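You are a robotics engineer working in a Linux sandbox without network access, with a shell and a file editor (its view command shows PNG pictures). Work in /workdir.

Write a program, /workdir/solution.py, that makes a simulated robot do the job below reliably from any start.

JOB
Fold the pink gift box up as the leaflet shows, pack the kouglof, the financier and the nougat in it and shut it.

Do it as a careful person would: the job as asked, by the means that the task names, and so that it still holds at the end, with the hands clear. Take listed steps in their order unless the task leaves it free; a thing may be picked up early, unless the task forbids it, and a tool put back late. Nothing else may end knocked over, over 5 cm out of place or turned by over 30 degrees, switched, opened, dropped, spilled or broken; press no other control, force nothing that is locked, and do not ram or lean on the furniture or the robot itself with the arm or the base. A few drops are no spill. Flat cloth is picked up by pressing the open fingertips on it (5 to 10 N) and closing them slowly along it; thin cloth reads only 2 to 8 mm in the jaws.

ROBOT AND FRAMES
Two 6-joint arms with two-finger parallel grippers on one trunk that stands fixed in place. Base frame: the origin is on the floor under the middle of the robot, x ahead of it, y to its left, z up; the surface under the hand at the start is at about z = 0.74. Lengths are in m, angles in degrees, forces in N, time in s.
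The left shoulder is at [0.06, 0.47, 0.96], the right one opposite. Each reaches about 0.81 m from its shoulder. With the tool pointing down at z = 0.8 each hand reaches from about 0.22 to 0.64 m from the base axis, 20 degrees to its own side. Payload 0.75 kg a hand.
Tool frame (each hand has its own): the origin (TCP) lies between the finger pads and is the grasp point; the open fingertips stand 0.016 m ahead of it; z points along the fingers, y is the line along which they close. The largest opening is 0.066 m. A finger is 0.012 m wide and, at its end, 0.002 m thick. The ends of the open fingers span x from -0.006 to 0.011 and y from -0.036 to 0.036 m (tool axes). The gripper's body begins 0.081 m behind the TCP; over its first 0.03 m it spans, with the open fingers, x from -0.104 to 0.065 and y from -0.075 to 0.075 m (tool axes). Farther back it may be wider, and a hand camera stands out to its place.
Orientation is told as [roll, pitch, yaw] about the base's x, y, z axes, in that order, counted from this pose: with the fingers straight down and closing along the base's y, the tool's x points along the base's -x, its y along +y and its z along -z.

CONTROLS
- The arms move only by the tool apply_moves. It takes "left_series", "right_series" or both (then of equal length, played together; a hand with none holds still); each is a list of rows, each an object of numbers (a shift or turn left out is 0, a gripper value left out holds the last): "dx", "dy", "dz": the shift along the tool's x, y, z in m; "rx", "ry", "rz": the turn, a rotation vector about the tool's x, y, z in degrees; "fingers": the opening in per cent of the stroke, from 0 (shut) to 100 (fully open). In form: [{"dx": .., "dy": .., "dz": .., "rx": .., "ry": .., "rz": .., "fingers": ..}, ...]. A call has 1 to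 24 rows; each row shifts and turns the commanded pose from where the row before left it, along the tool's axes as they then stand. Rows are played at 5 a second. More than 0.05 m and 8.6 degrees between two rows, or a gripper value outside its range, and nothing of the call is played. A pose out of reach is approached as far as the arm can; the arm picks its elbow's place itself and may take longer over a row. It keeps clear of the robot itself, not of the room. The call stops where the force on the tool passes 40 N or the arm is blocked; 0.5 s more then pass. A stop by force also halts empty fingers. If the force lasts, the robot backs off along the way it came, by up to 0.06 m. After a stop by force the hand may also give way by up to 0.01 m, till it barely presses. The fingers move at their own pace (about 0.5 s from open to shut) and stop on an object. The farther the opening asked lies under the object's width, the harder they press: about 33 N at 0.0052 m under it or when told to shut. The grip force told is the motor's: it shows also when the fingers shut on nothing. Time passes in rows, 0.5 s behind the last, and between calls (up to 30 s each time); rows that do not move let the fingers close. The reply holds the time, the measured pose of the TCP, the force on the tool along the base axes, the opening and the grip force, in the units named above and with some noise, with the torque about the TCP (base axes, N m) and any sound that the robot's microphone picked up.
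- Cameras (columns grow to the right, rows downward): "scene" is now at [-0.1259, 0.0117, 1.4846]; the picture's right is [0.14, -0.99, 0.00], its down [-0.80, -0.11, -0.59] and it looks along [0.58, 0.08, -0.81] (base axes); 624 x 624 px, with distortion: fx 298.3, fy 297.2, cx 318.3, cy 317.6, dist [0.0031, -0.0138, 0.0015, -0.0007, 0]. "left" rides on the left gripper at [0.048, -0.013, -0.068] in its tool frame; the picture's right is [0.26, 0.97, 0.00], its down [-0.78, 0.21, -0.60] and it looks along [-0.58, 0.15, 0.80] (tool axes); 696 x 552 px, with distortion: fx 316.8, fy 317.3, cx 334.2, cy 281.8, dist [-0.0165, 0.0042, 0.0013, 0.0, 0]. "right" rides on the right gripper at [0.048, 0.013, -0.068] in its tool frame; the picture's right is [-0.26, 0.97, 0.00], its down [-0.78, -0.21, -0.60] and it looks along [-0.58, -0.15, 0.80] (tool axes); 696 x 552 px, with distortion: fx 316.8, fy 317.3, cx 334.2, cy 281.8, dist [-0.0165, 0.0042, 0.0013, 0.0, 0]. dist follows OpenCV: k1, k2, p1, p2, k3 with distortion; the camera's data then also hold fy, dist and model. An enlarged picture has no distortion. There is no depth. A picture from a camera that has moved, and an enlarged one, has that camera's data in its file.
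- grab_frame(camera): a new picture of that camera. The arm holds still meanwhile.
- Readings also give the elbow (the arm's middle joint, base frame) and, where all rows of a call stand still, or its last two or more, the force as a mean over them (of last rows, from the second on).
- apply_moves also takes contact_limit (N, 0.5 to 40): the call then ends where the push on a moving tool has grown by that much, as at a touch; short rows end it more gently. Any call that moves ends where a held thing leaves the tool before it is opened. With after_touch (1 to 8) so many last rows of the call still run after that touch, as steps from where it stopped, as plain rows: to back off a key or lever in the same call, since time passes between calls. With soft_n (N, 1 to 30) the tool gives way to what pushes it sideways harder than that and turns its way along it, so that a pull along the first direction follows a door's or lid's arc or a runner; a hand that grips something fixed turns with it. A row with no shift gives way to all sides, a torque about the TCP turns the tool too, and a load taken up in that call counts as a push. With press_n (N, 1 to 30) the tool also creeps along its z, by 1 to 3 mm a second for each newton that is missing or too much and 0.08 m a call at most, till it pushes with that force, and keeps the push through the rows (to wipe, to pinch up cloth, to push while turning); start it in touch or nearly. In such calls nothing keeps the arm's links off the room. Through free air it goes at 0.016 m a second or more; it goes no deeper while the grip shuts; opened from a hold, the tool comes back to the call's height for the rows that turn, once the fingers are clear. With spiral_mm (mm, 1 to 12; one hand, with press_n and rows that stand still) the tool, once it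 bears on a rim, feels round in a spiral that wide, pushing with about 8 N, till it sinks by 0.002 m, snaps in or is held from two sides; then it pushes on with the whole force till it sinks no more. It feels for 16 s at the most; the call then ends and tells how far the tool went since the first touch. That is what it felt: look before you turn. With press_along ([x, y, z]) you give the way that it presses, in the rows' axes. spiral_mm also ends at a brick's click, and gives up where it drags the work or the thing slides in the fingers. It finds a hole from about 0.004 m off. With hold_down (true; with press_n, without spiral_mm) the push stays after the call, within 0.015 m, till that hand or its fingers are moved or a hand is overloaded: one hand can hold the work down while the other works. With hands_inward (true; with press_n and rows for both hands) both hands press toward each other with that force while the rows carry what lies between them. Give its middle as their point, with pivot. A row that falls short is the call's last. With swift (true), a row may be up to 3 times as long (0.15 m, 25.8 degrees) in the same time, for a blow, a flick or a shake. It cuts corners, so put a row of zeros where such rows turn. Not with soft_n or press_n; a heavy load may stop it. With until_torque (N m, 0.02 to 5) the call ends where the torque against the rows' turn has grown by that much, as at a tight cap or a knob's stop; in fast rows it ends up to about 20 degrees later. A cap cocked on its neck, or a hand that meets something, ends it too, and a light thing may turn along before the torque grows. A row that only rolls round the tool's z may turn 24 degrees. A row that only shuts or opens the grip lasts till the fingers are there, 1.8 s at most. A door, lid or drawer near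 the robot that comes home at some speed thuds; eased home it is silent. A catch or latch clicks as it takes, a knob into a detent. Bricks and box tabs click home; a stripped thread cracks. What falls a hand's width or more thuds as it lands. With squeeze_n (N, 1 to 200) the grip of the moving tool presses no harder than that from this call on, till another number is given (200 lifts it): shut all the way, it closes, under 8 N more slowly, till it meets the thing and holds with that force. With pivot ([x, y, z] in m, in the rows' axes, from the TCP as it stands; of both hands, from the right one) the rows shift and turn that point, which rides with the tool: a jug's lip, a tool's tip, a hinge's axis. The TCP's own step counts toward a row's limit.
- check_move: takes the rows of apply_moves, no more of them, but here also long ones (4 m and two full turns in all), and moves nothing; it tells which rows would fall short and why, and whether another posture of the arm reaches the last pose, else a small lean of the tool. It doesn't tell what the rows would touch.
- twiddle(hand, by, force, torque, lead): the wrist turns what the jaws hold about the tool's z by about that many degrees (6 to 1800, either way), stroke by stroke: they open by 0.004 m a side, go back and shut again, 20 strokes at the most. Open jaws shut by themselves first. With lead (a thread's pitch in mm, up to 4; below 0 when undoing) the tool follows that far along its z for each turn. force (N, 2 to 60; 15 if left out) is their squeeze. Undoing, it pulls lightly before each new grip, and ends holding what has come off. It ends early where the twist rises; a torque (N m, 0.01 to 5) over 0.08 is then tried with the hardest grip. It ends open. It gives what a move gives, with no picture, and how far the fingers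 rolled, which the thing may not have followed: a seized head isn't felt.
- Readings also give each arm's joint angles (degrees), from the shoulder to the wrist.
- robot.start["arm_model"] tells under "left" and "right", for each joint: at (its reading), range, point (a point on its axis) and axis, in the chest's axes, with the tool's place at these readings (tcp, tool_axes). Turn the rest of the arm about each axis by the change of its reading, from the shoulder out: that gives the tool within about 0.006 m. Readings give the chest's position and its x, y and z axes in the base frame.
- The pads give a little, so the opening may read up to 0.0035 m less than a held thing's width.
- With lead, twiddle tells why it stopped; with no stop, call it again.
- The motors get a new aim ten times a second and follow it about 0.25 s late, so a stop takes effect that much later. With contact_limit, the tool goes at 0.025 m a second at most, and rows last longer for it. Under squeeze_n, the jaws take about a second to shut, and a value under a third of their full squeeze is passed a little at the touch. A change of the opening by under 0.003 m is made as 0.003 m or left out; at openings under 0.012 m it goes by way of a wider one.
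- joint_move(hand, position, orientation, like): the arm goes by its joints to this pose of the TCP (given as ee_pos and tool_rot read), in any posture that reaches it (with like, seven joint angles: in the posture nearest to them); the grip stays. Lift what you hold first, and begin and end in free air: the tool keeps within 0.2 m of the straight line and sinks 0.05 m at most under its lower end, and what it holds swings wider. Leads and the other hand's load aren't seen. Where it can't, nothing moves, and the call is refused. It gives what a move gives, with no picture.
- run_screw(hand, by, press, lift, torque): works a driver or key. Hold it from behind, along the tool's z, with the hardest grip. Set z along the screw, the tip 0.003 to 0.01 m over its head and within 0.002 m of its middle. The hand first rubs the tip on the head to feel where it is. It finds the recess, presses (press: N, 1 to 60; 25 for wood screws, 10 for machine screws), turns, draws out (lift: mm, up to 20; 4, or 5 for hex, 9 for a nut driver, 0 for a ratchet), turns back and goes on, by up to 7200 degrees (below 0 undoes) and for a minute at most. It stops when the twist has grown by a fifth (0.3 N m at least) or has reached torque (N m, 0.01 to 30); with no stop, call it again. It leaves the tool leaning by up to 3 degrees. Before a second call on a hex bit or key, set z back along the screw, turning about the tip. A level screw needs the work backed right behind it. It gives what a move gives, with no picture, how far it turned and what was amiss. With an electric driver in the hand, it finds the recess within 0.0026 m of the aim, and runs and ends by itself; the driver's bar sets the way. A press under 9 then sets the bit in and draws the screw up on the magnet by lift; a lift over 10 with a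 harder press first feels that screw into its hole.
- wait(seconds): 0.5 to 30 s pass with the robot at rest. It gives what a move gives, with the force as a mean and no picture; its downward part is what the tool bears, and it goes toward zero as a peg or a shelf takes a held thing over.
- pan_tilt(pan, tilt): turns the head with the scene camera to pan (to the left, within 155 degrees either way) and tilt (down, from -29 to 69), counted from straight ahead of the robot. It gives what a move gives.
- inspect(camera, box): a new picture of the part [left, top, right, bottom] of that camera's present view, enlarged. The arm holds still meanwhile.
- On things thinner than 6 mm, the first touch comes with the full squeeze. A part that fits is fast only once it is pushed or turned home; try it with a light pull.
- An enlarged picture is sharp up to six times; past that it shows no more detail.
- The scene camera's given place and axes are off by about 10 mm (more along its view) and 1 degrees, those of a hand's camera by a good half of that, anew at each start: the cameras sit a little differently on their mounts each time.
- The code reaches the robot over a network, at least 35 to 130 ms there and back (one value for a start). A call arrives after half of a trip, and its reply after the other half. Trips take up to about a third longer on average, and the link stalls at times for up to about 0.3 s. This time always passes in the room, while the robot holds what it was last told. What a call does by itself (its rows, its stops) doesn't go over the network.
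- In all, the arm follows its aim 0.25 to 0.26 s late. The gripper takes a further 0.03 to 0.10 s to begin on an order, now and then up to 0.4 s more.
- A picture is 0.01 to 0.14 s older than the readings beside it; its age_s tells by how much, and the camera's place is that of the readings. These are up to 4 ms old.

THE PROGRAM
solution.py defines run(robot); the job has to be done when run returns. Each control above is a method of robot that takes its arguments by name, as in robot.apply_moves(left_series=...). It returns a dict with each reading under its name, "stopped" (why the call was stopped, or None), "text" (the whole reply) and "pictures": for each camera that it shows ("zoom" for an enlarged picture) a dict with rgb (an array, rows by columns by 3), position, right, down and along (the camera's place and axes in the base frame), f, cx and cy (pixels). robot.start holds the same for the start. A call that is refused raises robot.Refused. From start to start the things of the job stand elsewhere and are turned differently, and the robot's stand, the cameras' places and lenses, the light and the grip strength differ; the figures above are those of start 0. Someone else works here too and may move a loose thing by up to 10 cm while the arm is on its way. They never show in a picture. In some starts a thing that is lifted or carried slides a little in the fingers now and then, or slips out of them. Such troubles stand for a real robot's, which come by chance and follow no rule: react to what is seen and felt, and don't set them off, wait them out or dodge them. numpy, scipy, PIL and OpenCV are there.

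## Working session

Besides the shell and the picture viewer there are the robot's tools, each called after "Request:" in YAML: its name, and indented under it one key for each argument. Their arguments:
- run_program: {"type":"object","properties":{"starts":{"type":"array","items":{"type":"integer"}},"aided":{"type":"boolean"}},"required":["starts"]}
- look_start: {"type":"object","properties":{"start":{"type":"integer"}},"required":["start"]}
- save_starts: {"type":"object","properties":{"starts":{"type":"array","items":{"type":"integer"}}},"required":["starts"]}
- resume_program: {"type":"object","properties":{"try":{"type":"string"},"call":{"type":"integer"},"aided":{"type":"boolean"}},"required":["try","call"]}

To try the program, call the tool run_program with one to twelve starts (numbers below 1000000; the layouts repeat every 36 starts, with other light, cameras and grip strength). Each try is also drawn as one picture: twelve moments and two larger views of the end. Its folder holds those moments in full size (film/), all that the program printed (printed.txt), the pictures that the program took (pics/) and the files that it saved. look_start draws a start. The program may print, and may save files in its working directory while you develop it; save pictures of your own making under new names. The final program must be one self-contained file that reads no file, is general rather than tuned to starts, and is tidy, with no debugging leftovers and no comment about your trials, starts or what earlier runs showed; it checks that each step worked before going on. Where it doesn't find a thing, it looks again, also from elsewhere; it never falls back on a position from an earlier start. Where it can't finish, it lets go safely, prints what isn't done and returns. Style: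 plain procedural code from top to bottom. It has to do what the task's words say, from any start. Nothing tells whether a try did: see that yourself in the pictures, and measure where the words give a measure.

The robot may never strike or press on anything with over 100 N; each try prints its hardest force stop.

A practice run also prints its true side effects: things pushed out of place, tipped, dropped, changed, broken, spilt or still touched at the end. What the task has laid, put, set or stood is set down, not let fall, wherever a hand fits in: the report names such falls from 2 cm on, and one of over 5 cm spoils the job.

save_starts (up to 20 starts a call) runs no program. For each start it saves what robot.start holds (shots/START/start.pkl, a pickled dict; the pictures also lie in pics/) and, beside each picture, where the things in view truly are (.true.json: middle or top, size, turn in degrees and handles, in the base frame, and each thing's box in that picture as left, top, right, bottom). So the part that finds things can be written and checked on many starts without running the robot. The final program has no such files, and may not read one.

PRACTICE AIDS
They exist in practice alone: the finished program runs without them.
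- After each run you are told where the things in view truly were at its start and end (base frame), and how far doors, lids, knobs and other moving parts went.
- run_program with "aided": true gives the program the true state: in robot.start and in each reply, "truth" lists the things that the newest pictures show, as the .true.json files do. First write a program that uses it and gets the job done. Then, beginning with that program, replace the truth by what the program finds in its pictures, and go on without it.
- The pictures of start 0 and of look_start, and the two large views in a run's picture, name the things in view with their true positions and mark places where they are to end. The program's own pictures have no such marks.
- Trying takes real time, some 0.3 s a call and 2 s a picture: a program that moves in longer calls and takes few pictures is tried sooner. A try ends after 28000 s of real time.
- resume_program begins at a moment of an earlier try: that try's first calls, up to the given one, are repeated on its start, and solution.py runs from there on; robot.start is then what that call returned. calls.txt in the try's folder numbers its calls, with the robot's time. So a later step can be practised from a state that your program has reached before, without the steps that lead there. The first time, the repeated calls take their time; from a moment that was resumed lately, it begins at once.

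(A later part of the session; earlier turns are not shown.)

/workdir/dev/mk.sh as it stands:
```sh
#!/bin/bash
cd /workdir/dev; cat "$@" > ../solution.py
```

```bash
cd /workdir; cat src/a_base.py
```

```text
"""Fold the pink gift box, pack the three cakes in it and shut it.

Lengths are in mm, angles in degrees, forces in N.  A pose is a pair: the point
midway between the fingertips, and the tool's axes as the columns of a matrix.
The box frame has u to the right along the box, v toward the lid and z up.
"""
import contextlib
import itertools
import math
import re
from types import SimpleNamespace

import cv2
import numpy as np
from scipy.optimize import least_squares
from scipy.spatial import cKDTree
from scipy.spatial.transform import Rotation

X, Y, Z = np.eye(3)
HANDS = {"left": 1, "right": -1}
TABLE = 740.0
CARD = 3.0

state = SimpleNamespace()


class Trouble(Exception):
    """A step did not go as planned."""


# ---------------------------------------------------------------- geometry

def vec(*values):
    return np.array(values, float)


def unit(v):
    return np.asarray(v, float) / np.linalg.norm(v)


def sin(angle):
    return math.sin(math.radians(angle))


def cos(angle):
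    return math.cos(math.radians(angle))


def wrap(angle, period=360):
    return (angle + period / 2) % period - period / 2


def turn(axis, angle):
    """Rotation about a unit axis."""
    return cv2.Rodrigues(np.asarray(axis, float) * math.radians(angle))[0]


def rotation_vector(matrix):
    return Rotation.from_matrix(matrix).as_rotvec(degrees=True)


def tool_axes(shaft, closing):
    """Tool axes for a hand that stands along `shaft` from its tips and closes along `closing`."""
    z = -unit(shaft)
    y = unit(closing - z * (closing @ z))
    return np.column_stack([np.cross(y, z), y, z])


def direction(azimuth, tilt):
    """Unit vector that leans by `tilt` from the vertical toward `azimuth`."""
    return vec(sin(tilt) * cos(azimuth), sin(tilt) * sin(azimuth), cos(tilt))


# ---------------------------------------------------------------- arm model

UPPER_ARM, ELBOW_SET, FOREARM = math.hypot(300, 60), math.degrees(math.atan2(60, 300)), 300.0
WRIST_TO_TIPS = vec(3.5, 0, 215.7)
TCP_TO_TIPS = vec(3.5, 0, 16)
FLANGE = np.array([[0, 0, 1.0], [0, 1, 0], [-1, 0, 0]])
TOOL_DOWN = np.diag([-1.0, 1, -1])
JOINT_LOW = vec(-170, -100, 8, -165, 4, -172)
JOINT_HIGH = vec(170, 68, 172, 165, 123, 172)
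STIFFNESS = vec(1500, 5300, 3500, 1000, 1200, 500)  # N mm per degree
FRICTION = vec(0.25, 0.66, 0.43, 0.15, 0.15, 0.3)   # degrees by which a moving joint trails
DROOP = vec(0, 2.3, 1.7, 3.3, 3.2, 0) / 1000        # degrees by which a joint sinks per mm of lever to the hand
OPEN = 66.0


def shoulder(hand):
    return vec(60, 470 * HANDS[hand], 960)


def chain(hand, q):
    """Pose of the tool, and a point on and the direction of each joint's axis."""
    side, base = HANDS[hand], shoulder(hand)
    waist = turn(Z, -side * q[0])
    elbow = base + waist @ turn(Y, q[1] + ELBOW_SET) @ Z * UPPER_ARM
    forearm = waist @ turn(Y, q[1] + q[2] - 90)
    wrist = elbow + forearm[:, 0] * FOREARM
    rolled = forearm @ turn(X, -side * q[3])
    bent = rolled @ turn(Y, q[4])
    axes = bent @ turn(X, -side * q[5]) @ FLANGE
    pivots = np.array([base, base, elbow, wrist, wrist, wrist])
    lines = np.array([-side * Z, waist[:, 1], waist[:, 1], -side * forearm[:, 0], rolled[:, 1], -side * bent[:, 0]])
    return (wrist + axes @ WRIST_TO_TIPS, axes), pivots, lines


def forward(hand, q):
    return chain(hand, q)[0]


def inverse(hand, pose):
    """Joint angles for a pose; NaN where the arm is too short."""
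    side = HANDS[hand]
    wrist = pose[0] - pose[1] @ WRIST_TO_TIPS - shoulder(hand)
    cosine = (wrist @ wrist - UPPER_ARM ** 2 - FOREARM ** 2) / (2 * UPPER_ARM * FOREARM)
    if cosine > 1:
        return np.full(6, np.nan)
    azimuth, bend = math.degrees(math.atan2(wrist[1], wrist[0])), math.degrees(math.acos(cosine))
    lean = math.degrees(math.atan2(math.hypot(*wrist[:2]), wrist[2])
                        - math.atan2(FOREARM * sin(bend), UPPER_ARM + FOREARM * cosine))
    m = (turn(Z, azimuth) @ turn(Y, lean + bend - 90)).T @ pose[1] @ FLANGE.T
    roll, pitch, spin = np.degrees([math.atan2(m[1, 0], -m[2, 0]), math.acos(np.clip(m[0, 0], -1, 1)),
                                    math.atan2(m[0, 1], m[0, 2])])
    return vec(-side * azimuth, lean - ELBOW_SET, bend + ELBOW_SET, -side * roll, pitch, -side * spin)


def deflection(hand, q, push):
    """By how much each joint's command has to lead for the hand to bear its own weight and to exert a force."""
    (point, axes), pivots, lines = chain(hand, q)
    return (DROOP * np.cross(lines, point - 140 * axes[:, 2] - pivots)[:, 2]
            + np.cross(lines, point - pivots) @ push / STIFFNESS)


def reachable(hand, pose, margin=0.0):
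    q = inverse(hand, pose) - state.arms[hand].offset
    return bool(np.all((q > JOINT_LOW + margin) & (q < JOINT_HIGH - margin)))


# ---------------------------------------------------------------- motion

def call(name, **arguments):
    reply = getattr(state.robot, name)(**arguments)
    if "left_ee_pos" in reply:
        state.reading = reply
    state.clicks += bool(re.search(r"heard:.*click", reply["text"]))
    if state.carrying and (gap("right") < state.carrying.width - 8 or "held thing left" in (reply.get("stopped") or "")):
        state.carrying = None
        resume_from_here("right")
        raise Trouble("the cake has slipped out of the fingers")
    return reply


def read_pose(hand):
    axes = Rotation.from_euler("xyz", state.reading[hand + "_tool_rot"], degrees=True).as_matrix() @ TOOL_DOWN
    return 1000 * np.array(state.reading[hand + "_ee_pos"]) + axes @ TCP_TO_TIPS, axes


def read_joints(hand):
    return inverse(hand, read_pose(hand))


def actual(hand):
    """Where the tool really is: the readings corrected by the calibration."""
    return forward(hand, read_joints(hand) + state.arms[hand].offset)


def force(hand):
    return np.array(state.reading[hand + "_ft_force"])


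def gap(hand):
    return 1000 * state.reading[hand + "_finger_gap"]


def resume_from_here(hand):
    """Take the arm's present pose as its aim.

    offset: true minus read joint angles; sag: what the joints' model misses; way: each joint's last direction.
    """
    arm, read = state.arms[hand], read_joints(hand)
    arm.push, arm.sag, arm.way = np.zeros(3), np.zeros(6), np.zeros(6)
    lead = deflection(hand, read, arm.push) * (hand not in state.holds)
    arm.command, arm.aim, arm.joints = forward(hand, read + lead), actual(hand), read + arm.offset + lead


def key(point, axes, opening=None, push=(0, 0, 0)):
    """A waypoint: a pose, the opening there, and the force that the tips are to exert there."""
    return SimpleNamespace(pose=(np.asarray(point, float), axes), opening=opening, push=np.asarray(push, float))


def between(a, b, share):
    twist = rotation_vector(a[1].T @ b[1])
    return a[0] + (b[0] - a[0]) * share, a[1] @ turn(twist, share)


def distance(a, b, step, angle):
    """The number of rows that it takes from pose a to pose b."""
    return max(np.linalg.norm(b[0] - a[0]) / step, np.linalg.norm(rotation_vector(a[1].T @ b[1])) / angle)


def interpolate(hand, keys, step, angle):
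    arm = state.arms[hand]
    last, rows = key(*arm.aim, arm.opening, arm.push), []
    for k in keys:
        opening = last.opening if k.opening is None else k.opening
        count = max(1, math.ceil(max(distance(last.pose, k.pose, step, angle), abs(opening - last.opening) / 25,
                                     np.linalg.norm(k.push - last.push) / 5) - 1e-6))
        for share in np.arange(1, count + 1) / count:
            rows.append(key(*between(last.pose, k.pose, share), last.opening + (opening - last.opening) * share,
                            last.push + (k.push - last.push) * share))
        last = rows[-1]
    return rows


def compensate(hand, row):
    """The pose to command so that the soft, sticky joints come to this row and exert its force."""
    arm = state.arms[hand]
    if not reachable(hand, row.pose):
        raise Trouble("the %s arm does not reach %s" % (hand, np.round(row.pose[0])))
    q = inverse(hand, row.pose)
    q = q + deflection(hand, q, row.push) - arm.sag
    arm.way = np.clip(arm.way + (q - arm.joints) / 0.06, -1, 1)
    arm.joints, arm.aim, arm.push, arm.opening = q, row.pose, row.push, row.opening
    return forward(hand, q - arm.offset + arm.way * FRICTION)


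def series(hand, commands):
    arm, rows = state.arms[hand], []
    for (point, axes), opening in commands:
        start, frame = arm.command
        shift = frame.T @ (point - start - (axes - frame) @ TCP_TO_TIPS) / 1000
        values = [*shift, *rotation_vector(frame.T @ axes), np.clip(100 * opening / OPEN, 0, 100)]
        rows.append(dict(zip(("dx", "dy", "dz", "rx", "ry", "rz", "fingers"), map(float, values))))
        arm.command = point, axes
    return rows


def in_short_steps(commands):
    """The commands, each a pose and an opening for each hand, with more between those that lie too far apart."""
    last, result = {hand: state.arms[hand].command for hand in commands[0]}, []
    for command in commands:
        parts = max(1, math.ceil(max(distance(last[hand], pose, 46, 8.2) for hand, (pose, _) in command.items())))
        result += [{hand: (between(last[hand], pose, part / parts), opening) for hand, (pose, opening) in command.items()}
                   for part in range(1, parts + 1)]
        last = {hand: pose for hand, (pose, _) in command.items()}
    return result


def anchor(hand):
    """Give the command anew as an absolute pose, since the robot changes it at a stop or near its own body."""
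    arm = state.arms[hand]
    if distance(actual(hand), arm.aim, 9, 3) > 1:
        resume_from_here(hand)
    point, axes = arm.command
    with contextlib.suppress(state.robot.Refused):
        call("joint_move", hand=hand, position=((point - axes @ TCP_TO_TIPS) / 1000).tolist(), like=state.reading[hand + "_joint angles"],
             orientation=Rotation.from_matrix(axes @ TOOL_DOWN).as_euler("xyz", degrees=True).tolist())


def play(paths, **options):
    """Play rows, given for one hand or both, in calls of at most 24."""
    for hand, rows in paths.items():
        for row in rows:
            if not reachable(hand, row.pose):
                raise Trouble("the %s arm does not reach %s" % (hand, np.round(row.pose[0])))
    queue = [{hand: (compensate(hand, row), row.opening) for hand, rows in paths.items() for row in rows[i:i + 1] or rows[-1:]}
             for i in range(max(map(len, paths.values())))]
    while queue:
        queue, before = in_short_steps(queue), {hand: vars(arm).copy() for hand, arm in state.arms.items()}
        rows = {hand + "_series": series(hand, [command[hand] for command in queue[:24]]) for hand in queue[0]}
        stopped = call("apply_moves", **rows, **options)["stopped"]
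        if not stopped:
            queue = queue[24:]
            continue
        for hand in HANDS:
            resume_from_here(hand)
        row = re.search(r"row (\d+).*held thing left", stopped)
        if not row:
            raise Trouble("a move was stopped: " + stopped)
        # Card that slides off a finger is no mishap: the other hand takes up its hold again, and the move goes on.
        for hand, arm in state.arms.items():
            vars(arm).update(before[hand], command=arm.command)
        idle = {hand: (arm["command"], arm["opening"]) for hand, arm in before.items() if hand not in paths}
        waiting = {hand: (state.arms[hand].command, opening) for hand, (_, opening) in queue[int(row.group(1)) - 1].items()}
        queue = [{**idle, **command} for command in [waiting] * 3 + queue[int(row.group(1)) - 1:]]


def move(hand, *keys, step=30.0, angle=7.0, **options):
    """Go through waypoints on straight lines, by at most `step` and `angle` a row."""
    play({hand: interpolate(hand, keys, step, angle)}, **options)


def joint_rows(hand, first, last):
    """Rows that go from one waypoint to another by the joints, which is safe from the wrist's limits."""
    start, end = inverse(hand, first.pose), inverse(hand, last.pose)
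    probes = [forward(hand, start + (end - start) * share) for share in np.linspace(0, 1, 9)]
    count = math.ceil(8 * max(distance(a, b, 36, 7.2) for a, b in zip(probes, probes[1:])) - 1e-3)
    opening = state.arms[hand].opening if last.opening is None else last.opening
    return [key(*forward(hand, start + (end - start) * i / count), opening) for i in range(1, count + 1)]


def here(hand):
    arm = state.arms[hand]
    return key(*arm.aim, arm.opening)


def swing(hand, goal):
    if not reachable(hand, goal.pose):
        raise Trouble("the %s arm does not reach %s" % (hand, np.round(goal.pose[0])))
    return joint_rows(hand, here(hand), goal) or [goal]


def settle(hand, tolerance=1.8, bearing=np.zeros(3)):
    """Make up for what the joints' model misses here, except in the direction in which the tips bear on something."""
    arm = state.arms[hand]
    for _ in range(3):
        point, axes = actual(hand)
        point = point - bearing * ((point - arm.aim[0]) @ bearing)
        if np.linalg.norm(point - arm.aim[0]) < tolerance:
            return
        arm.sag = arm.sag + 0.7 * (inverse(hand, (point, axes)) - inverse(hand, arm.aim))
        play({hand: [key(*arm.aim, arm.opening, arm.push)] * 2})
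```

```bash
cd /workdir; ls src dev; cat src/mk.sh; cat src/exn.py; cat src/b_see.py
```

```text
dev:
b2.py
b3.py
b_see_old.py
bench.py
cakes.py
cal1.py
col.py
d_ops_old.py
e1.py
e2.py
e3.py
e4.py
e5.py
e6.py
ex.py
id1.py
id2.py
id3.py
id4.py
kin.py
last.sh
lg.py
lib0.py
mk.sh
mkset.py
mont.py
q.py
rect.py
sc.py
set.pkl
sol_old.py
sub.py
top.py
vis0.py

src:
a_base.py
b_see.py
bz_things.py
c_cal.py
chk.py
cy_station.py
cz_room.py
d_ops.py
data.py
data2.py
dbg.py
dry.py
dry20.sh
e_fold.py
ex.sh
exn.py
f_pack.py
g_job.py
lay.py
mk.sh
off.py
old
remark.py
smap.py
t.sh
tr.sh
v1.py
vw.py
#!/bin/bash
# mk.sh [-f] | [-r RUNDIR MARK] [python statements]
cd /workdir/src
P="a_base.py b_see.py bz_things.py c_cal.py cy_station.py cz_room.py d_ops.py e_fold.py f_pack.py g_job.py"
if [ "$1" = "-f" ]; then cat $P > ../solution.py; python3 -m py_compile ../solution.py; exit; fi
R="RESUME = None"
if [ "$1" = "-r" ]; then d=$(ls -d /workdir/runs/$2* | head -1); R="RESUME = '$(cat $d/mark_$3.txt)'"; grep "MARK $3 " $d/trace.txt; shift 3; fi
{ cat $P; echo; echo "SOURCE_RUN = '''$(sed -n '/^def run(robot)/,/except (Trouble/p' g_job.py | sed '1,2d;$d')'''"; cat dbg.py; echo "$R"; echo "$@"; } > ../solution.py
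python3 -m py_compile ../solution.py
"""exn.py file.py 'statements' RUN:CALL ... : one dev build that resumes from any of several marks"""
import sys,subprocess
f,st,*ms=sys.argv[1:]
d={}
for m in ms:
    run,c=m.split(':'); n=c.lstrip('c')
    if c[0]=='s': n=[l.split()[0] for l in open('/workdir/runs/%s/trace.txt'%run) if 'MARK %s '%c in l][0]
    else: c='c'+n
    t=[float(l.split()[1]) for l in open('/workdir/runs/%s/calls.txt'%run) if l.split()[0]==n][0]
    d[t]=open('/workdir/runs/%s/mark_%s.txt'%(run,c)).read(); print(run,n,t)
code="RESUMES=%r\nRESUME=1\n"%d+("EXP=%r\n"%open(f).read() if f!='-' else '')+st
subprocess.run(['./mk.sh']); open('/workdir/solution.py','a').write(code+'\n')


# ---------------------------------------------------------------- box model

def panel_table():
    """Each panel's parent, a point on its hinge, the way it points and its outline, on the flat blank."""
    def mirrored(half):
        return half + [(-u, v) for u, v in reversed(half)]

    panels = {
        "floor": (None, (0, 0), (0, 1), mirrored([(108.2, -51.5), (108.2, 51.5)])),
        "front": ("floor", (0, -51.5), (0, -1),
                  mirrored([(4, -98.6), (9, -102.5), (11, -108.8), (105.3, -108.8), (105.3, -51.5)])),
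        "back": ("floor", (0, 51.5), (0, 1), mirrored([(105.3, 51.5), (105.3, 109.3)])),
        "lid": ("back", (0, 109.3), (0, 1), mirrored([(97.3, 109.3), (97.3, 209)])),
        "flap": ("lid", (0, 209), (0, 1),
                 mirrored([(92.2, 209), (92.2, 238), (89.5, 249), (82, 257.5), (70, 260.8)])),
    }
    ear = [(105.3, 54.3), (148.5, 54.3), (152.5, 58), (152.5, 91), (127.3, 105.2), (105.3, 106.7)]
    wing = [(97.3, 111.5), (105, 113), (117, 119.5), (130, 132.5), (145.7, 154.5), (145.7, 185.5), (97.3, 202)]
    for side, s in (("left", -1), ("right", 1)):
        for name, parent, hinge, outline in (
                ("front ear", "front", 105.3, [(u, -v) for u, v in reversed(ear)]),
                ("back ear", "back", 105.3, ear),
                ("wing", "lid", 97.3, wing),
                ("outer", "floor", 108.2, [(108.2, -52.5), (166.3, -52.5), (166.3, 52.5), (108.2, 52.5)]),
                ("top", side + " outer", 166.3, [(166.3, -48.5), (173.2, -48.5), (173.2, 48.5), (166.3, 48.5)]),
                ("inner", side + " top", 173.2, [(173.2, -48.3), (229, -46), (229, -9.5), (231.5, -9.5),
                                                 (231.5, 9.5), (229, 9.5), (229, 46), (173.2, 48.3)])):
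            panels[side + " " + name] = (parent, (s * hinge, 0), (s, 0), [(s * u, v) for u, v in outline[::s]])
    return {name: SimpleNamespace(parent=parent, hinge=vec(*hinge, CARD / 2), outward=vec(*outward, 0),
                                  outline=np.array([(u, v, CARD / 2) for u, v in outline]))
            for name, (parent, hinge, outward, outline) in panels.items()}


PANELS = panel_table()
HINGES = list(PANELS)[1:]


def placements(box):
    """For each panel, the rotation and shift that take it from the flat blank into the room."""
    placed = {"floor": (turn(Z, box["yaw"]), vec(box["x"], box["y"], TABLE))}
    for name in HINGES:
        panel = PANELS[name]
        axes, shift = placed[panel.parent]
        fold = turn(vec(panel.outward[1], -panel.outward[0], 0), box[name])
        placed[name] = axes @ fold, shift + axes @ (panel.hinge - fold @ panel.hinge)
    return placed


def flat_box(x, y, yaw):
    return {"x": x, "y": y, "yaw": yaw, **dict.fromkeys(HINGES, 0.0)}


def corners(box):
    return [PANELS[name].outline @ axes.T + shift for name, (axes, shift) in placements(box).items()]


def at(u, v, z):
    """A point of the box frame, in the room."""
    return vec(state.box["x"], state.box["y"], TABLE) + along(u, v, z)


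def along(u, v, z):
    """A direction of the box frame, in the room."""
    return turn(Z, state.box["yaw"]) @ vec(u, v, z)


def silhouette(outlines, shape):
    mask = np.zeros(shape[:2], np.uint8)
    for outline in outlines:
        cv2.fillPoly(mask, [np.round(outline * 8).astype(np.int32)], 1, shift=3)
    return mask


PANEL_MAPS = np.array([silhouette([2 * panel.outline[:, :2] + 540], (1080, 1080)) for panel in PANELS.values()], bool)


def on_panel(number, points):
    """Whether points of the flat blank lie on a panel."""
    cells = np.clip(np.round(2 * points[..., :2] + 540), 0, 1079).astype(int)
    return PANEL_MAPS[number, cells[..., 1], cells[..., 0]]


def border_samples(spacing=5.0):
    """Points on the panels' borders: their panel's number, place and outward direction on the flat blank."""
    samples = []
    for number, panel in enumerate(PANELS.values()):
        for a, b in zip(panel.outline, np.roll(panel.outline, -1, axis=0)):
            count, normal = int(np.linalg.norm(b - a) / spacing), unit(np.cross(b - a, Z))
            normal *= -1 if on_panel(number, (a + b) / 2 + normal) else 1
            samples += [(number, *(a + (b - a) * (i + 0.5) / count), *normal) for i in range(count)]
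    samples = np.array(samples)
    return samples[:, 0].astype(int), samples[:, 1:4], samples[:, 4:]


BORDER_PANEL, BORDER_POINT, BORDER_NORMAL = border_samples()
BORDER_CUT = ~np.any([on_panel(number, BORDER_POINT + BORDER_NORMAL) for number in range(len(PANELS))], axis=0)
BORDER_HINGE = ~BORDER_CUT & (np.sum(BORDER_NORMAL * [list(PANELS.values())[n].outward for n in BORDER_PANEL], axis=1) < -0.99)


def stacked(box):
    return [np.array(part) for part in zip(*placements(box).values())]


def border(box, eye, chosen=slice(None)):
    """Border points on the faces that look toward `eye`, with the outward direction and the face's normal at each."""
    axes, shifts = (part[BORDER_PANEL[chosen]] for part in stacked(box))
    points = np.einsum("nij,nj->ni", axes, BORDER_POINT[chosen]) + shifts
    faces = axes[:, :, 2] * np.sign(np.sum((eye - points) * axes[:, :, 2], axis=1, keepdims=True))
    return points + faces * CARD / 2, np.einsum("nij,nj->ni", axes, BORDER_NORMAL[chosen]), faces


def first_hit(box, eye, points):
    """The share of the way from the eye to each point at which the line of sight meets the card."""
    axes, shifts = stacked(box)
    origins, rays = np.einsum("pi,pij->pj", eye - shifts, axes)[:, None], (points - eye) @ axes
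    shares = (CARD / 2 - origins[..., 2]) / (rays[..., 2] + 1e-9)
    hits = on_panel(np.arange(len(axes))[:, None], origins + rays * shares[..., None])
    return np.where(hits, shares, np.inf).min(0)


# ---------------------------------------------------------------- pictures

def colour_maps(rgb):
    """For each pixel: how surely it is the card's pink, whether it is the robot's grey, its brightness, and whether the robot is near."""
    red, green, blue = np.moveaxis(np.log(rgb + 8), -1, 0)
    tint = blue - green + 0.75 * (red - green)
    wood = tint[(rgb[..., 0] > 0.6 * np.percentile(rgb[..., 0], 90)) & (tint > -0.28)]
    contrast = np.clip((262 - rgb[..., 1]) / 45, 0.3, 1)
    level = (np.percentile(wood, 12) + 0.02) * contrast if wood.size else 0
    grey = (red - blue < np.interp(rgb[..., 0], (70, 130), (0.36, 0.05))) & (rgb[..., 1] < 215)
    pink = np.clip((tint - level - 0.05 * contrast) / (0.13 * contrast), 0, 1) * ~grey
    robot = cv2.dilate(cv2.erode(np.uint8(grey), np.ones((5, 5))), np.ones((17, 17)))
    return np.dstack([pink, grey, green, robot]).astype(np.float32)


def as_view(picture, camera):
    """A picture with its lens and told place; for a hand's camera also its place in the tool."""
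    left, _, right = np.linalg.svd(np.array([picture["right"], picture["down"], picture["along"]]).T)
    rgb = cv2.GaussianBlur(picture["rgb"].astype(np.float32), (0, 0), 0.7)
    view = SimpleNamespace(camera=camera, rgb=rgb, colours=colour_maps(rgb), told=(1000 * np.array(picture["position"]), left @ right),
                           focal=vec(picture["f"], picture.get("fy", picture["f"])),
                           centre=vec(picture["cx"], picture["cy"]), dist=picture.get("dist", [0] * 5))
    if camera in HANDS:
        point, axes = read_pose(camera)
        view.joints = read_joints(camera)
        view.told = axes.T @ (view.told[0] - point), axes.T @ view.told[1]
    view.pose = camera_pose(view)
    return view


def camera_pose(view, mount=None, offset=None):
    mount = state.mounts[view.camera] if mount is None else mount
    point, axes = view.told[0] + view.told[1] @ mount[3:], view.told[1] @ turn(mount[:3], 1)
    if view.camera not in HANDS:
        return point, axes
    tips, tool = forward(view.camera, view.joints + (state.arms[view.camera].offset if offset is None else offset))
    return tips + tool @ point, tool @ axes


def project(view, points, pose=None):
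    origin, axes = pose or view.pose
    local = (points - origin) @ axes
    x, y = np.moveaxis(np.clip(local[..., :2] / np.maximum(local[..., 2:], 1), -1.8, 1.8), -1, 0)
    k1, k2, p1, p2, k3 = view.dist
    r2 = np.minimum(x * x + y * y, 2.4)
    gain = 1 + k1 * r2 + k2 * r2 ** 2 + k3 * r2 ** 3
    return view.centre + view.focal * np.stack([x * gain + 2 * p1 * x * y + p2 * (r2 + 2 * x * x),
                                                y * gain + p1 * (r2 + 2 * y * y) + 2 * p2 * x * y], -1)


def sample(image, pixels):
    pixels = pixels.astype(np.float32)
    return cv2.remap(image, pixels[..., 0], pixels[..., 1], cv2.INTER_LINEAR, borderMode=cv2.BORDER_CONSTANT)


def photograph(camera):
    return as_view(call("grab_frame", camera=camera)["pictures"][camera], camera)


def close_up(points, margin=25):
    """An enlarged picture of the head camera that holds these points."""
    pixels = project(state.overview, np.asarray(points))
    low, high = pixels.min(0), pixels.max(0)
    size = state.overview.rgb.shape[0]
    half = int(min(max(52, (high - low).max() / 2 + margin / 3), size / 2 - 1))
    u, v = np.clip((low + high) / 2, half, size - half).astype(int).tolist()
    reply = call("inspect", camera="scene", box=[u - half, v - half, u + half, v + half])
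    return as_view(reply["pictures"]["zoom"], "scene")


def search(view, box, reach, turns, cell=4.0):
    """The shift and turn on the table that lay the box's silhouette best on the pink in a picture."""
    eye, size = view.pose[0], int(310 / cell)
    span = int(reach / cell) + size
    grid = np.arange(-span, span + 1) * cell
    gx, gy = np.meshgrid(box["x"] + grid, box["y"] + grid)
    pixels = project(view, np.dstack([gx, gy, np.full_like(gx, TABLE + CARD)]))
    score = sample(2 * view.colours[..., 0] + view.colours[..., 1] - 1, pixels)
    found = []
    for yaw in box["yaw"] + np.asarray(turns):
        shadows = [eye[:2] + (c[:, :2] - eye[:2]) * (eye[2] - TABLE - CARD) / (eye[2] - c[:, 2:])
                   for c in corners({**box, "yaw": yaw})]
        inside = silhouette([(s - (box["x"], box["y"])) / cell + size for s in shadows], (2 * size + 1,) * 2)
        around = cv2.dilate(inside, np.ones((13, 13), np.uint8))
        template = 2 * inside.astype(np.float32) - around
        _, best, _, (i, j) = cv2.minMaxLoc(cv2.matchTemplate(score, template, cv2.TM_CCORR))
        found.append((best / around.sum(), grid[i + size], grid[j + size], yaw))
    quality, dx, dy, yaw = max(found)
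    return {**box, "x": box["x"] + dx, "y": box["y"] + dy, "yaw": yaw}, quality


def expected_edges(view, box, pose=None):
    """The border samples that a picture should show, with their pixels and normals there.

    Where a sample stands before more card, `inside` is set, and `lag` tells how far off in pixels the change of shade lies.
    """
    pose = pose or view.pose
    points, outward, faces = border(box, pose[0])
    sight = (pose[0] - points) / np.linalg.norm(pose[0] - points, axis=1, keepdims=True)
    across = np.cross(sight, np.cross(outward, faces))
    across *= np.sign(np.sum(across * outward, axis=1, keepdims=True)) / np.linalg.norm(across, axis=1, keepdims=True)
    own, near, far = first_hit(box, pose[0], np.r_[points - 3 * outward, points + 3 * across, points + 6 * across]).reshape(3, -1)
    folds = np.array([0] + [box[name] for name in HINGES])[BORDER_PANEL] * BORDER_HINGE
    free = np.isinf(near) & np.isinf(far)
    inside = np.isfinite(near) & np.isfinite(far) & ((near > 1.008) | (np.abs(np.abs(folds) - 62) < 42) & (near > 0.99))
    chosen = np.flatnonzero((own > 1) & (np.sum(faces * sight, axis=1) > 0.1) & (free | inside))
    concave = np.sign(np.sum(faces * stacked(box)[0][BORDER_PANEL, :, 2], axis=1))
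    lag = -CARD / 2 * (faces * (BORDER_CUT & (np.sum(outward * sight, axis=1) > 0))[:, None]
                       + outward * (concave * np.tan(np.radians(np.clip(folds, -100, 100)) / 2))[:, None])
    pixels, tangents, aside, lag = project(view, (points + [0 * lag, np.cross(outward, faces), across, lag])[:, chosen], pose)
    normals = (tangents - pixels)[:, ::-1] * (1, -1) / (np.linalg.norm(tangents - pixels, axis=1, keepdims=True) + 1e-9)
    normals *= np.sign(np.sum(normals * (aside - pixels), axis=1, keepdims=True))
    return SimpleNamespace(chosen=chosen, pixels=pixels, normals=normals, inside=inside[chosen],
                           lag=np.sum((lag - pixels) * normals, axis=1) * inside[chosen])


def edge_profiles(view, edges, reach):
    """Offsets along the edges' normals, how clearly an edge shows at each, and whether the robot is in the way there."""
    offsets = np.arange(-reach - 5, reach + 5.1, 0.5)
    if not len(edges.chosen):
        return offsets[10:-10], *np.zeros((2, 0, len(offsets) - 20))
    across = edges.pixels[:, None] + edges.normals[:, None] * (offsets + edges.lag[:, None])[..., None]
    pink, grey, shade, robot = np.moveaxis(sample(view.colours, across), -1, 0)

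    def at_offset(profile, pixels):
        return profile[:, 10 + int(2 * pixels):len(offsets) - 10 + int(2 * pixels)]

    ending = (sum(at_offset(pink, d) for d in (-3, -1.5, -0.5)) - at_offset(pink, 0.5) - 2 * at_offset(pink, 1.5)) / 3
    slope = np.abs(np.gradient(shade, axis=1))
    change = sum(at_offset(slope, d) * (3 - abs(d)) for d in np.arange(-2.5, 2.6, 0.5)) / 3
    change = np.maximum(change - 2 * (at_offset(slope, -5) + at_offset(slope, 5)) - 0.03, 0)
    change *= np.minimum(at_offset(pink, -5), at_offset(pink, 5)) / (change + 0.08)
    hidden = np.where(edges.inside[:, None], np.maximum(at_offset(grey, -5), at_offset(grey, 5)),
                      np.minimum(at_offset(grey, 1.5), at_offset(grey, 3)))
    strength = np.where(edges.inside[:, None], change, np.maximum(ending, 0.6 * change)) * (1 - hidden)
    return offsets[10:-10], strength, np.maximum(hidden, at_offset(robot, 0))


def find_edges(view, box, reach, pose=None):
    """Where edges show near the expected ones: sample numbers, pixels and normals."""
    edges = expected_edges(view, box, pose)
    offsets, strength, _ = edge_profiles(view, edges, reach)
    best = np.argmax(strength - 0.3 * np.abs(offsets) / reach, axis=1)
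    weights = np.maximum(strength - 0.3, 0) ** 2 * (np.abs(offsets - offsets[best, None]) < 2.2)
    found = weights.max(1) > 0.02
    shifts = weights[found] @ offsets / weights[found].sum(1)
    return edges.chosen[found], edges.pixels[found] + edges.normals[found] * shifts[:, None], edges.normals[found]


def evidence(view, box):
    """For each expected edge: how clearly it shows and how surely it should; and the edges themselves."""
    edges = expected_edges(view, box)
    _, strength, hidden = edge_profiles(view, edges, 2)
    strength = strength.max(1, initial=0)
    return strength, np.maximum(1 - hidden.max(1, initial=0), strength > 0.3), edges


def agreement(view, box):
    """The expected edges that the picture bears out, less a share of those that it belies."""
    strength, due, edges = evidence(view, box)
    return np.sum(strength - due * np.where(edges.inside, 0.25, 0.35))


def edge_errors(view, box, edges, pose=None):
    pose = pose or view.pose
    chosen, pixels, normals = edges
    return np.sum((project(view, border(box, pose[0], chosen)[0], pose) - pixels) * normals, axis=1)


def robust_fit(errors, spread, noise, guess=0, rounds=10):
    """Parameters, near zero by `spread`, that make the errors small; outliers count little."""
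    def residuals(x):
        e = errors(x * spread) / noise
        return np.r_[np.sign(e) * np.sqrt(np.log1p(e * e)), x]

    return least_squares(residuals, guess / spread, max_nfev=rounds, xtol=1e-3).x * spread


def fit_box(view, box, spreads, reaches=(14, 7, 4, 3)):
    """Fit the named entries of the box to a picture."""
    names, spread, start = list(spreads), vec(*spreads.values()), dict(box)

    def changed(x):
        return {**start, **{name: start[name] + d for name, d in zip(names, x)}}

    x = np.zeros(len(names))
    for reach in reaches:
        edges = find_edges(view, changed(x), reach)
        if len(edges[0]) < 12:
            return start
        x = robust_fit(lambda x: edge_errors(view, changed(x), edges), spread, max(1.0, reach / 4), x)
    return changed(x)


RANGES = {"front": (0, 150), "back": (0, 150), "lid": (-50, 93), "flap": (-25, 125), "ear": (-45, 160),
          "wing": (-10, 175), "outer": (0, 92), "top": (0, 100), "inner": (0, 125)}
FOLLOWERS = {"back": "lid", "lid": "flap", **{side + part: side + " inner" for side in HANDS for part in (" outer", " top")}}


def doubtful(view, box):
    """The hinges that carry a panel whose edges a picture does not bear out."""
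    strength, due, edges = evidence(view, box)
    missed = np.bincount(BORDER_PANEL[edges.chosen], np.maximum(due - 0.5, 0) * np.where(strength > 0.3, -0.6, 2), len(PANELS))
    names = {name for name, count in zip(PANELS, missed) if count > 3}
    for name in reversed(HINGES):
        if name in names:
            names.add(PANELS[name].parent)
    return [name for name in HINGES if name in names]


def sweep(view, box, name, low, high, toll=0):
    """The box with one hinge at the angle that fits a picture best; a turn has to gain more than `toll`.

    The panel that follows may go along or keep its direction.
    """
    follower = FOLLOWERS.get(name)

    def merit(guess):
        change = abs(guess[name] - box[name])
        return agreement(view, guess) - change / 40 - toll * min(1, change / 12)

    guesses = [{**box, name: angle} for angle in np.arange(low, high + 1, 1.5 if name in ("back", "lid") else 3)]
    if follower:
        low, high = RANGES[follower.split()[-1]]
        guesses += [{**guess, follower: angle} for guess in guesses
                    for angle in [box[follower] + box[name] - guess[name]] if low < angle < high]
    return max([box] + guesses, key=merit)


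def refined(view, box, loose):
    spreads = {"x": 6, "y": 6, "yaw": 3, **{name: 1.5 for name in HINGES if abs(box[name]) > 1.5 and name not in state.locked}}
    return fit_box(view, box, {**spreads, **dict.fromkeys(loose, 4)}, (8, 4, 3))


def read_box(view, box, loose):
    """The box as a picture shows it.  The hinges named in `loose` may be anywhere within their ranges."""
    box = fit_box(view, box, {"x": 6, "y": 6, "yaw": 3}, (14, 7))
    for name, (low, high) in loose.items():
        box = sweep(view, box, name, low, high)
    return refined(view, box, loose)


def revised(view, box, suspects=()):
    """The box with those hinges set right that a picture shows to have turned unawares."""
    names = suspects
    for _ in range(5):
        guesses = [(sweep(view, box, name, *RANGES[name.split()[-1]], 5), name)
                   for name in sorted({*names, *doubtful(view, box)} - state.locked)]
        guesses = [(agreement(view, guess), name, guess) for guess, name in guesses if abs(guess[name] - box[name]) > 3]
        if not guesses:
            break
        _, name, guess = max(guesses)
        box = refined(view, guess, [name, FOLLOWERS.get(name, name)])
        names = [other for _, other, _ in guesses if other != name]
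    return box


def fit_camera(view, box, reaches):
    """The camera's pose as the flat blank's outline tells it, and the edges that tell so."""
    pose = view.pose
    for reach in reaches:
        edges = find_edges(view, box, reach, pose)
        if len(edges[0]) < 30:
            return None

        def changed(x, start=pose):
            return start[0] + x[3:], start[1] @ turn(x[:3], 1)

        pose = changed(robust_fit(lambda x: edge_errors(view, box, edges, changed(x)), vec(3, 3, 3, 15, 15, 15),
                                  max(0.7, reach / 5)))
    good = np.abs(edge_errors(view, box, edges, pose)) < 1.5
    return tuple(part[good] for part in edges) if good.sum() > max(30, 0.6 * len(good)) else None
```

```bash
cd /workdir/src; cat bz_things.py c_cal.py cy_station.py
```

```text
# ---------------------------------------------------------------- the other things on the table

CAKES = {"financier": vec(56, 28, 18), "kouglof": vec(46, 46, 23), "nougat": vec(32, 32, 21)}
DISH_TOP = TABLE + 4


def top_view(view, image, centre, reach, cell):
    """A level square about `centre` as an image shows it; its columns grow with x, its rows with y."""
    grid = cell * np.arange(-(reach // cell), reach // cell + 1)
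    points = centre + np.dstack([*np.meshgrid(grid, grid), np.zeros((len(grid),) * 2)])
    return sample(image, project(view, points)), points


def rectangle(centre, length, width, yaw):
    return centre + np.array([(1, 1, 0), (1, -1, 0), (-1, -1, 0), (-1, 1, 0)]) * (length / 2, width / 2, 0) @ turn(Z, yaw).T


def slopes(image, blur):
    smooth = cv2.GaussianBlur(image.astype(np.float32), (0, 0), blur)
    return np.dstack(np.gradient(smooth))


def cake_pattern(name, yaw, cell, slant):
    """The outline of a cake's top, and of its sides if its foot shows shifted by `slant`."""
    half = int(44 / cell)
    if name == "kouglof":
        radius = cell * np.hypot(*np.mgrid[-half:half + 1, -half:half + 1])
        shape = np.interp(radius, (5, 8, 15, 21), (-1.5, 1, 1, 0))
    else:
        top = rectangle(0, *(CAKES[name][:2] - 1), yaw)[:, :2]
        outline = cv2.convexHull(np.float32(np.r_[top, top + slant[:2]]))[:, 0]
        shape = silhouette([outline / cell + half], (2 * half + 1,) * 2)
    edges = slopes(shape, 1)
    return edges / np.linalg.norm(edges, axis=2).sum()


def match_cake(view, name, near, reach):
    """The cake in a picture, within `reach` of a place: how well it matches (up to 1), its foot and its yaw."""
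    height, cell, sight = CAKES[name][2], 1 if reach < 60 else 2, view.pose[0] - near
    rgb, points = top_view(view, view.rgb, near + Z * height, reach + 44, cell)
    red, green, blue = np.moveaxis(np.log(rgb + 25), -1, 0)
    edges = slopes(4 * (green - red) if name == "financier" else np.minimum(green, blue), 1.2 / cell) / cell
    edges /= np.maximum(np.linalg.norm(edges, axis=2, keepdims=True), 0.025)
    found, half = [], int(44 / cell)
    slants = [0 * sight] + [np.clip(0.9 * height * sight / sight[2], -14, 14)] * (name == "financier")
    for yaw, slant in itertools.product(range(0, {"financier": 180, "kouglof": 1, "nougat": 90}[name], 3 * cell), slants):
        _, best, _, (i, j) = cv2.minMaxLoc(cv2.matchTemplate(edges, cake_pattern(name, yaw, cell, slant), cv2.TM_CCORR))
        found.append(SimpleNamespace(quality=best, foot=points[j + half, i + half] - Z * height, yaw=yaw))
    return max(found, key=lambda cake: cake.quality)


def largest_patch(mask, points):
    """The table points of a mask's largest connected part, thin lines left out."""
    count, labels, stats, _ = cv2.connectedComponentsWithStats(cv2.morphologyEx(np.uint8(mask), cv2.MORPH_OPEN, np.ones((5, 5))))
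    return points[labels == 1 + np.argmax(stats[1:, cv2.CC_STAT_AREA])] if count > 1 else np.zeros((0, 3))


def filled(centre, length, width, yaw, spacing=12):
    """Points that cover a level rectangle."""
    sides = [np.linspace(-size / 2, size / 2, 2 + int(size / spacing)) for size in (length, width)]
    return centre + np.array(list(itertools.product(*sides, [0]))) @ turn(Z, yaw).T


def bounding_rectangle(points, height):
    centre, size, yaw = cv2.minAreaRect(points[:, :2].astype(np.float32))
    return vec(*centre, TABLE + height), *size, yaw


def survey_table():
    """Find the dish, the slate and the leaflet, which the box and the hands have to keep clear of."""
    for _ in range(3):
        view = state.overview = photograph("scene")
        layers, points = top_view(view, np.dstack([view.rgb, view.colours[..., 0]]), vec(450, 100, TABLE), 560, 3)
        red, green, blue = np.moveaxis(np.log(layers[..., :3] + 8), -1, 0)
        x, y = points[..., 0], points[..., 1]
        table = (x > 215) & (x < 740)
        tint = blue - green + 0.5 * (red - green)
        dish = largest_patch(table & (y < 150) & (tint < np.median(tint[table]) - 0.22) & (red > np.median(red[table]) - 0.3), points)
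        if len(dish) * 9 > 12000:
            break
    else:
        raise Trouble("the cake dish is not in sight")
    centre, length, width, yaw = bounding_rectangle(dish, 5)
    state.dish = np.r_[filled(centre, length + 4, width + 4, yaw), filled(centre + 20 * Z, length - 50, width - 50, yaw)]
    state.fixtures = np.zeros((0, 3))
    slate = largest_patch((x > 290) & (x < 660) & (y > 300) & (red < np.median(red[table]) - 0.3), points)
    if len(slate):
        slate = slate[slate[:, 1] < slate[:, 1].min() + 50]
        state.fixtures = filled(vec(slate[:, 0].mean() - 10, slate[:, 1].min() + 40, TABLE + 5), 310, 84, 0)
    blank = silhouette([(c[:, :2] - points[0, 0, :2]) / 3 for c in corners(state.box)], x.shape)
    drawings = (layers[..., 3] > 0.9) & (x > 500) & (y > -200) & (y < slate[:, 1].min(initial=600) - 30)
    drawings &= ~cv2.dilate(blank, np.ones((7, 7))).astype(bool)
    drawings = points[cv2.erode(np.uint8(drawings), np.ones((9, 9))) > 0]
    state.leaflet = drawings[:, 0].min() - 28 if len(drawings) else 700
    across = drawings[drawings[:, 0] < state.leaflet + 140, 1] if len(drawings) else vec(0, 300)
    sheet = [(state.leaflet + 0.2 * z, y, TABLE + z) for y in np.arange(across.min() - 40, across.max() + 50, 15)
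             for z in range(0, 281, 20)]
    state.fixtures = np.r_[state.fixtures, sheet]
    state.obstacles = np.r_[state.fixtures, state.dish]


def support(view, box):
    """How much of the outline that should be in sight a picture bears out, up to 1."""
    strength, due, edges = evidence(view, box)
    return np.sum(strength > 0.3) / (8 + due.sum())


def look(loose=None, *alternatives, camera=None, suspects=()):
    """Bring the box's model up to date.

    `loose` gives the range of each hinge that may have turned far, each alternative other angles that hinges may have taken;
    the hinges in `suspects` are checked even if the picture casts no doubt on them.
    """
    def picture(guesses):
        return photograph(camera) if camera else close_up(np.vstack([part for guess in guesses for part in corners(guess)]), 60)

    def best(boxes):
        return max(boxes, key=lambda box: agreement(view, box))

    guesses = [state.box, *[{**state.box, **angles} for angles in alternatives]]
    view = picture(guesses)
    box = best([read_box(view, guess, loose or {}) for guess in guesses])
    if support(view, box) > 0.7:
        box = revised(view, box, suspects)
    if support(view, box) < 0.78:
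        overview = photograph("scene")
        guesses = [state.box, *[search(overview, guess, 130, range(-40, 41, 4))[0] for guess in (state.box, box)]]
        view = picture(guesses)
        box = best([box] + [read_box(view, guess, loose or {}) for guess in guesses])
        box = best([revised(view, refined(view, guess, ()), suspects) for guess in (box, state.box)[:1 + (support(view, box) < 0.7)]])
    if support(view, box) < 0.45:
        raise Trouble("the box is not in sight")
    state.box, state.support = box, support(view, box)


# ---------------------------------------------------------------- calibration

MOUNT_SPREAD = {"scene": vec(1, 1, 1, 8, 8, 12), "left": vec(0.6, 0.6, 0.6, 4, 4, 6), "right": vec(0.6, 0.6, 0.6, 4, 4, 6)}
OFFSET_SPREAD = vec(1.5, 1.5, 1.5, 3, 3, 3)


def park_key(hand):
    return key((270, 430 * HANDS[hand], 985), TOOL_DOWN, OPEN)


def find_blank():
    """Look for the flat blank on the whole table."""
    for _ in range(3):
        state.overview = photograph("scene")
        box, quality = search(state.overview, flat_box(360, 160, -90), 260, range(-180, 180, 4))
        if quality > 0.3:
            return box
    raise Trouble("the flat box is not in sight")


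def survey_poses(hand, count):
    """Poses, as unlike as may be, from which a hand's camera looks down on the blank."""
    far = max(540, max(c[:, 0].max() for c in corners(state.box)) - 20)
    found = []
    for (u, v), height, azimuth, tilt, spin in itertools.product(
            ((-130, 50), (0, 110), (130, 50), (-150, -30), (150, -30)), (95, 165), range(0, 360, 45), (12, 30, 46), range(0, 360, 45)):
        axes = tool_axes(direction(azimuth, tilt), direction(spin, 90))
        look = axes @ unit((-0.3, 0, 0.95))
        if look[2] > -0.78:
            continue
        pose = at(u, v, 0) + look * height / look[2], axes
        wrist = pose[0] - axes @ WRIST_TO_TIPS
        q = inverse(hand, pose)
        if (reachable(hand, pose, 14) and abs(q[3]) < 95 and q[4] > 25 and pose[0][0] > 235
                and max(wrist[0], pose[0][0] + 60) + 50 < far and np.linalg.norm(wrist - shoulder(hand)) > 260):
            found.append(q)
    if len(found) < 3 * count:
        raise Trouble("the %s hand cannot look at the blank" % hand)
    found = np.array(found)
    scaled = found / (25, 35, 60, 35, 35, 90)
    picked = [np.argmin(np.abs(scaled - np.median(scaled, axis=0)).sum(1))]
    while len(picked) < count:
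        picked.append(np.argmax(np.linalg.norm(scaled[:, None] - scaled[picked], axis=2).min(1)))
    return [forward(hand, q) for q in sorted(found[picked], key=lambda q: q[5] + q[3] / 2)]


def adjust(shots):
    """Fit the joints' offsets, the cameras' mounts and the blank's place to all edges seen so far."""
    cameras, boxes = list(state.mounts), list({id(box): box for _, box, _ in shots}.values())
    spread = np.r_[np.concatenate([MOUNT_SPREAD[c] for c in cameras]), OFFSET_SPREAD, OFFSET_SPREAD,
                   np.tile((30, 30, 4), len(boxes))]
    starts = [vec(box["x"], box["y"], box["yaw"]) for box in boxes]

    def apply(x):
        state.mounts = dict(zip(cameras, x[:18].reshape(3, 6)))
        for hand, offset in zip(HANDS, x[18:30].reshape(2, 6)):
            state.arms[hand].offset = offset
        for box, start, change in zip(boxes, starts, x[30:].reshape(-1, 3)):
            box["x"], box["y"], box["yaw"] = start + change
        for view, _, _ in shots:
            view.pose = camera_pose(view)

    def errors(x):
        apply(x)
        return np.concatenate([edge_errors(*shot) for shot in shots])

    x = np.zeros(len(spread))
    for noise in (12, 4, 2):
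        x = robust_fit(errors, spread, noise, x, 15)
    apply(x)


def survey_shot(view, box):
    """Match one picture with the flat blank, though its camera's place is known only roughly."""
    told = view.pose
    seen, _ = search(view, box, 70, range(-12, 13, 2))
    back = turn(Z, box["yaw"] - seen["yaw"])
    view.pose = back @ (told[0] - (seen["x"], seen["y"], 0)) + (box["x"], box["y"], 0), back @ told[1]
    edges = fit_camera(view, box, (24, 14, 8, 4, 3))
    view.pose = told
    return edges and (view, box, edges)


def calibrate(hand):
    """Learn where the hand really is from how its camera sees the flat blank."""
    for _ in range(3):
        box = state.box = find_blank()
        shots = [survey_shot(close_up(np.vstack(corners(box))), box)]
        for pose in survey_poses(hand, 8):
            play({hand: swing(hand, key(*pose, OPEN)) + [key(*pose, OPEN)]})
            shots.append(survey_shot(photograph(hand), box))
        play({hand: swing(hand, park_key(hand))})
        shots = [shot for shot in shots if shot]
        if len(shots) > 4 and spread_of(place(find_blank()) - place(box)) < 17:
            break
    else:
        raise Trouble("the %s hand's camera does not make out the flat box" % hand)
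    state.shots += shots
    adjust(state.shots)
    state.box, state.overview.pose = dict(box), camera_pose(state.overview)
    for name in HANDS:
        resume_from_here(name)
        anchor(name)


def begin(robot):
    state.robot, state.reading, state.shots = robot, robot.start, []
    state.carrying, state.holds, state.clicks, state.locked = None, {}, 0, set()
    state.wish, state.station, state.bad_places, state.choices, state.bad_choices = None, None, [], [], []
    state.arms = {hand: SimpleNamespace(offset=np.zeros(6), opening=OPEN, idle=0, held_at=0) for hand in HANDS}
    for hand in HANDS:
        resume_from_here(hand)
    state.mounts = {camera: np.zeros(6) for camera in MOUNT_SPREAD}
    play({hand: swing(hand, park_key(hand)) for hand in HANDS})
    call("pan_tilt", pan=10, tilt=53)


# ---------------------------------------------------------------- room for the box

def place(box=None):
    return vec(*[(box or state.box)[name] for name in ("x", "y", "yaw")])


def spread_of(change):
    """How far a change of place moves the box's ends."""
    return np.hypot(*change[:2]) + 2.5 * abs(change[2])


def clearances(places):
    """For each place, how far the low parts of the box would be from the other things."""
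    points = border({**state.box, "x": 0, "y": 0, "yaw": 0}, 2000 * Z)[0][::2]
    low = points[points[:, 2] < TABLE + 28] @ (1, 1j, 0)
    places = np.asarray(places)
    moved = low * np.exp(1j * np.radians(places[:, 2:])) + places @ [[1], [1j], [0]]
    ground = cKDTree(state.obstacles[state.obstacles[:, 2] < TABLE + 10, :2])
    return np.minimum(ground.query(np.dstack([moved.real, moved.imag]), distance_upper_bound=30)[0].min(1), 30)


def station(wish, weights, brink=65, reach=np.inf):
    """The place (x, y, yaw) nearest to the wished one at which the box lies clear of the other things.

    Its middle keeps `brink` behind where the blank first lay, since the table may end there, and its
    right back corner keeps within `reach` of the right shoulder.  Places where a step has failed are avoided.
    """
    changes = np.array(list(itertools.product(range(-50, 61, 10), range(-80, 221, 10), range(-15, 16, 5))))
    places = wish + changes
    corner = (135 + 90j) * np.exp(1j * np.radians(places[:, 2])) + (places - shoulder("right")) @ (1, 1j, 0)
    costs = (np.linalg.norm(changes * weights, axis=1) + 30 * np.maximum(16 - clearances(places), 0)
             + 5 * np.maximum(min(wish[0], state.front_edge + brink) - places[:, 0], 0) + 6 * np.maximum(abs(corner) - reach, 0))
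    for failed in state.bad_places:
        costs += 150 * (spread_of((places - failed).T) < 45)
    return places[np.argmin(costs)]


def route(goal):
    """Places along a short way from the box's present place to `goal` that passes the other things."""
    start, routes = place(), []
    least = min(14, clearances([start])[0])
    for dx, dy, share in itertools.product((0, -25, 25, -50, 50), (0, -25, 25, -50, 50, 90), (0.5, 0.1, 0.9)):
        via = start + (goal - start) * (0.5, 0.5, share) + (dx, dy, 0)
        way = np.r_[np.linspace(start, via, 7), np.linspace(via, goal, 7)[1:]]
        cost = np.hypot(dx, dy) + 20 * abs(share - 0.5) + 15 * np.sum(np.maximum(least - clearances(way), 0))
        routes.append((cost, len(routes), way))
    return min(routes)[2]


def carried(waypoint, way, newtons=0, follow=1):
    """The waypoints of a hand that moves with the box along a way, pressing it on the table with some force.

    The hand makes the share `follow` of the box's turn.
    """
    start, track = place(), [waypoint]
    for stop in way:
        point = vec(*stop[:2], 0) + turn(Z, stop[2] - start[2]) @ (waypoint.pose[0] - (*start[:2], 0))
        onward = point - track[-1].pose[0]
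        track.append(key(point, turn(Z, follow * (stop[2] - start[2])) @ waypoint.pose[1], waypoint.opening,
                         newtons * (0.48 * onward / (np.linalg.norm(onward) + 1e-3) - Z)))
    return track[1:]
```

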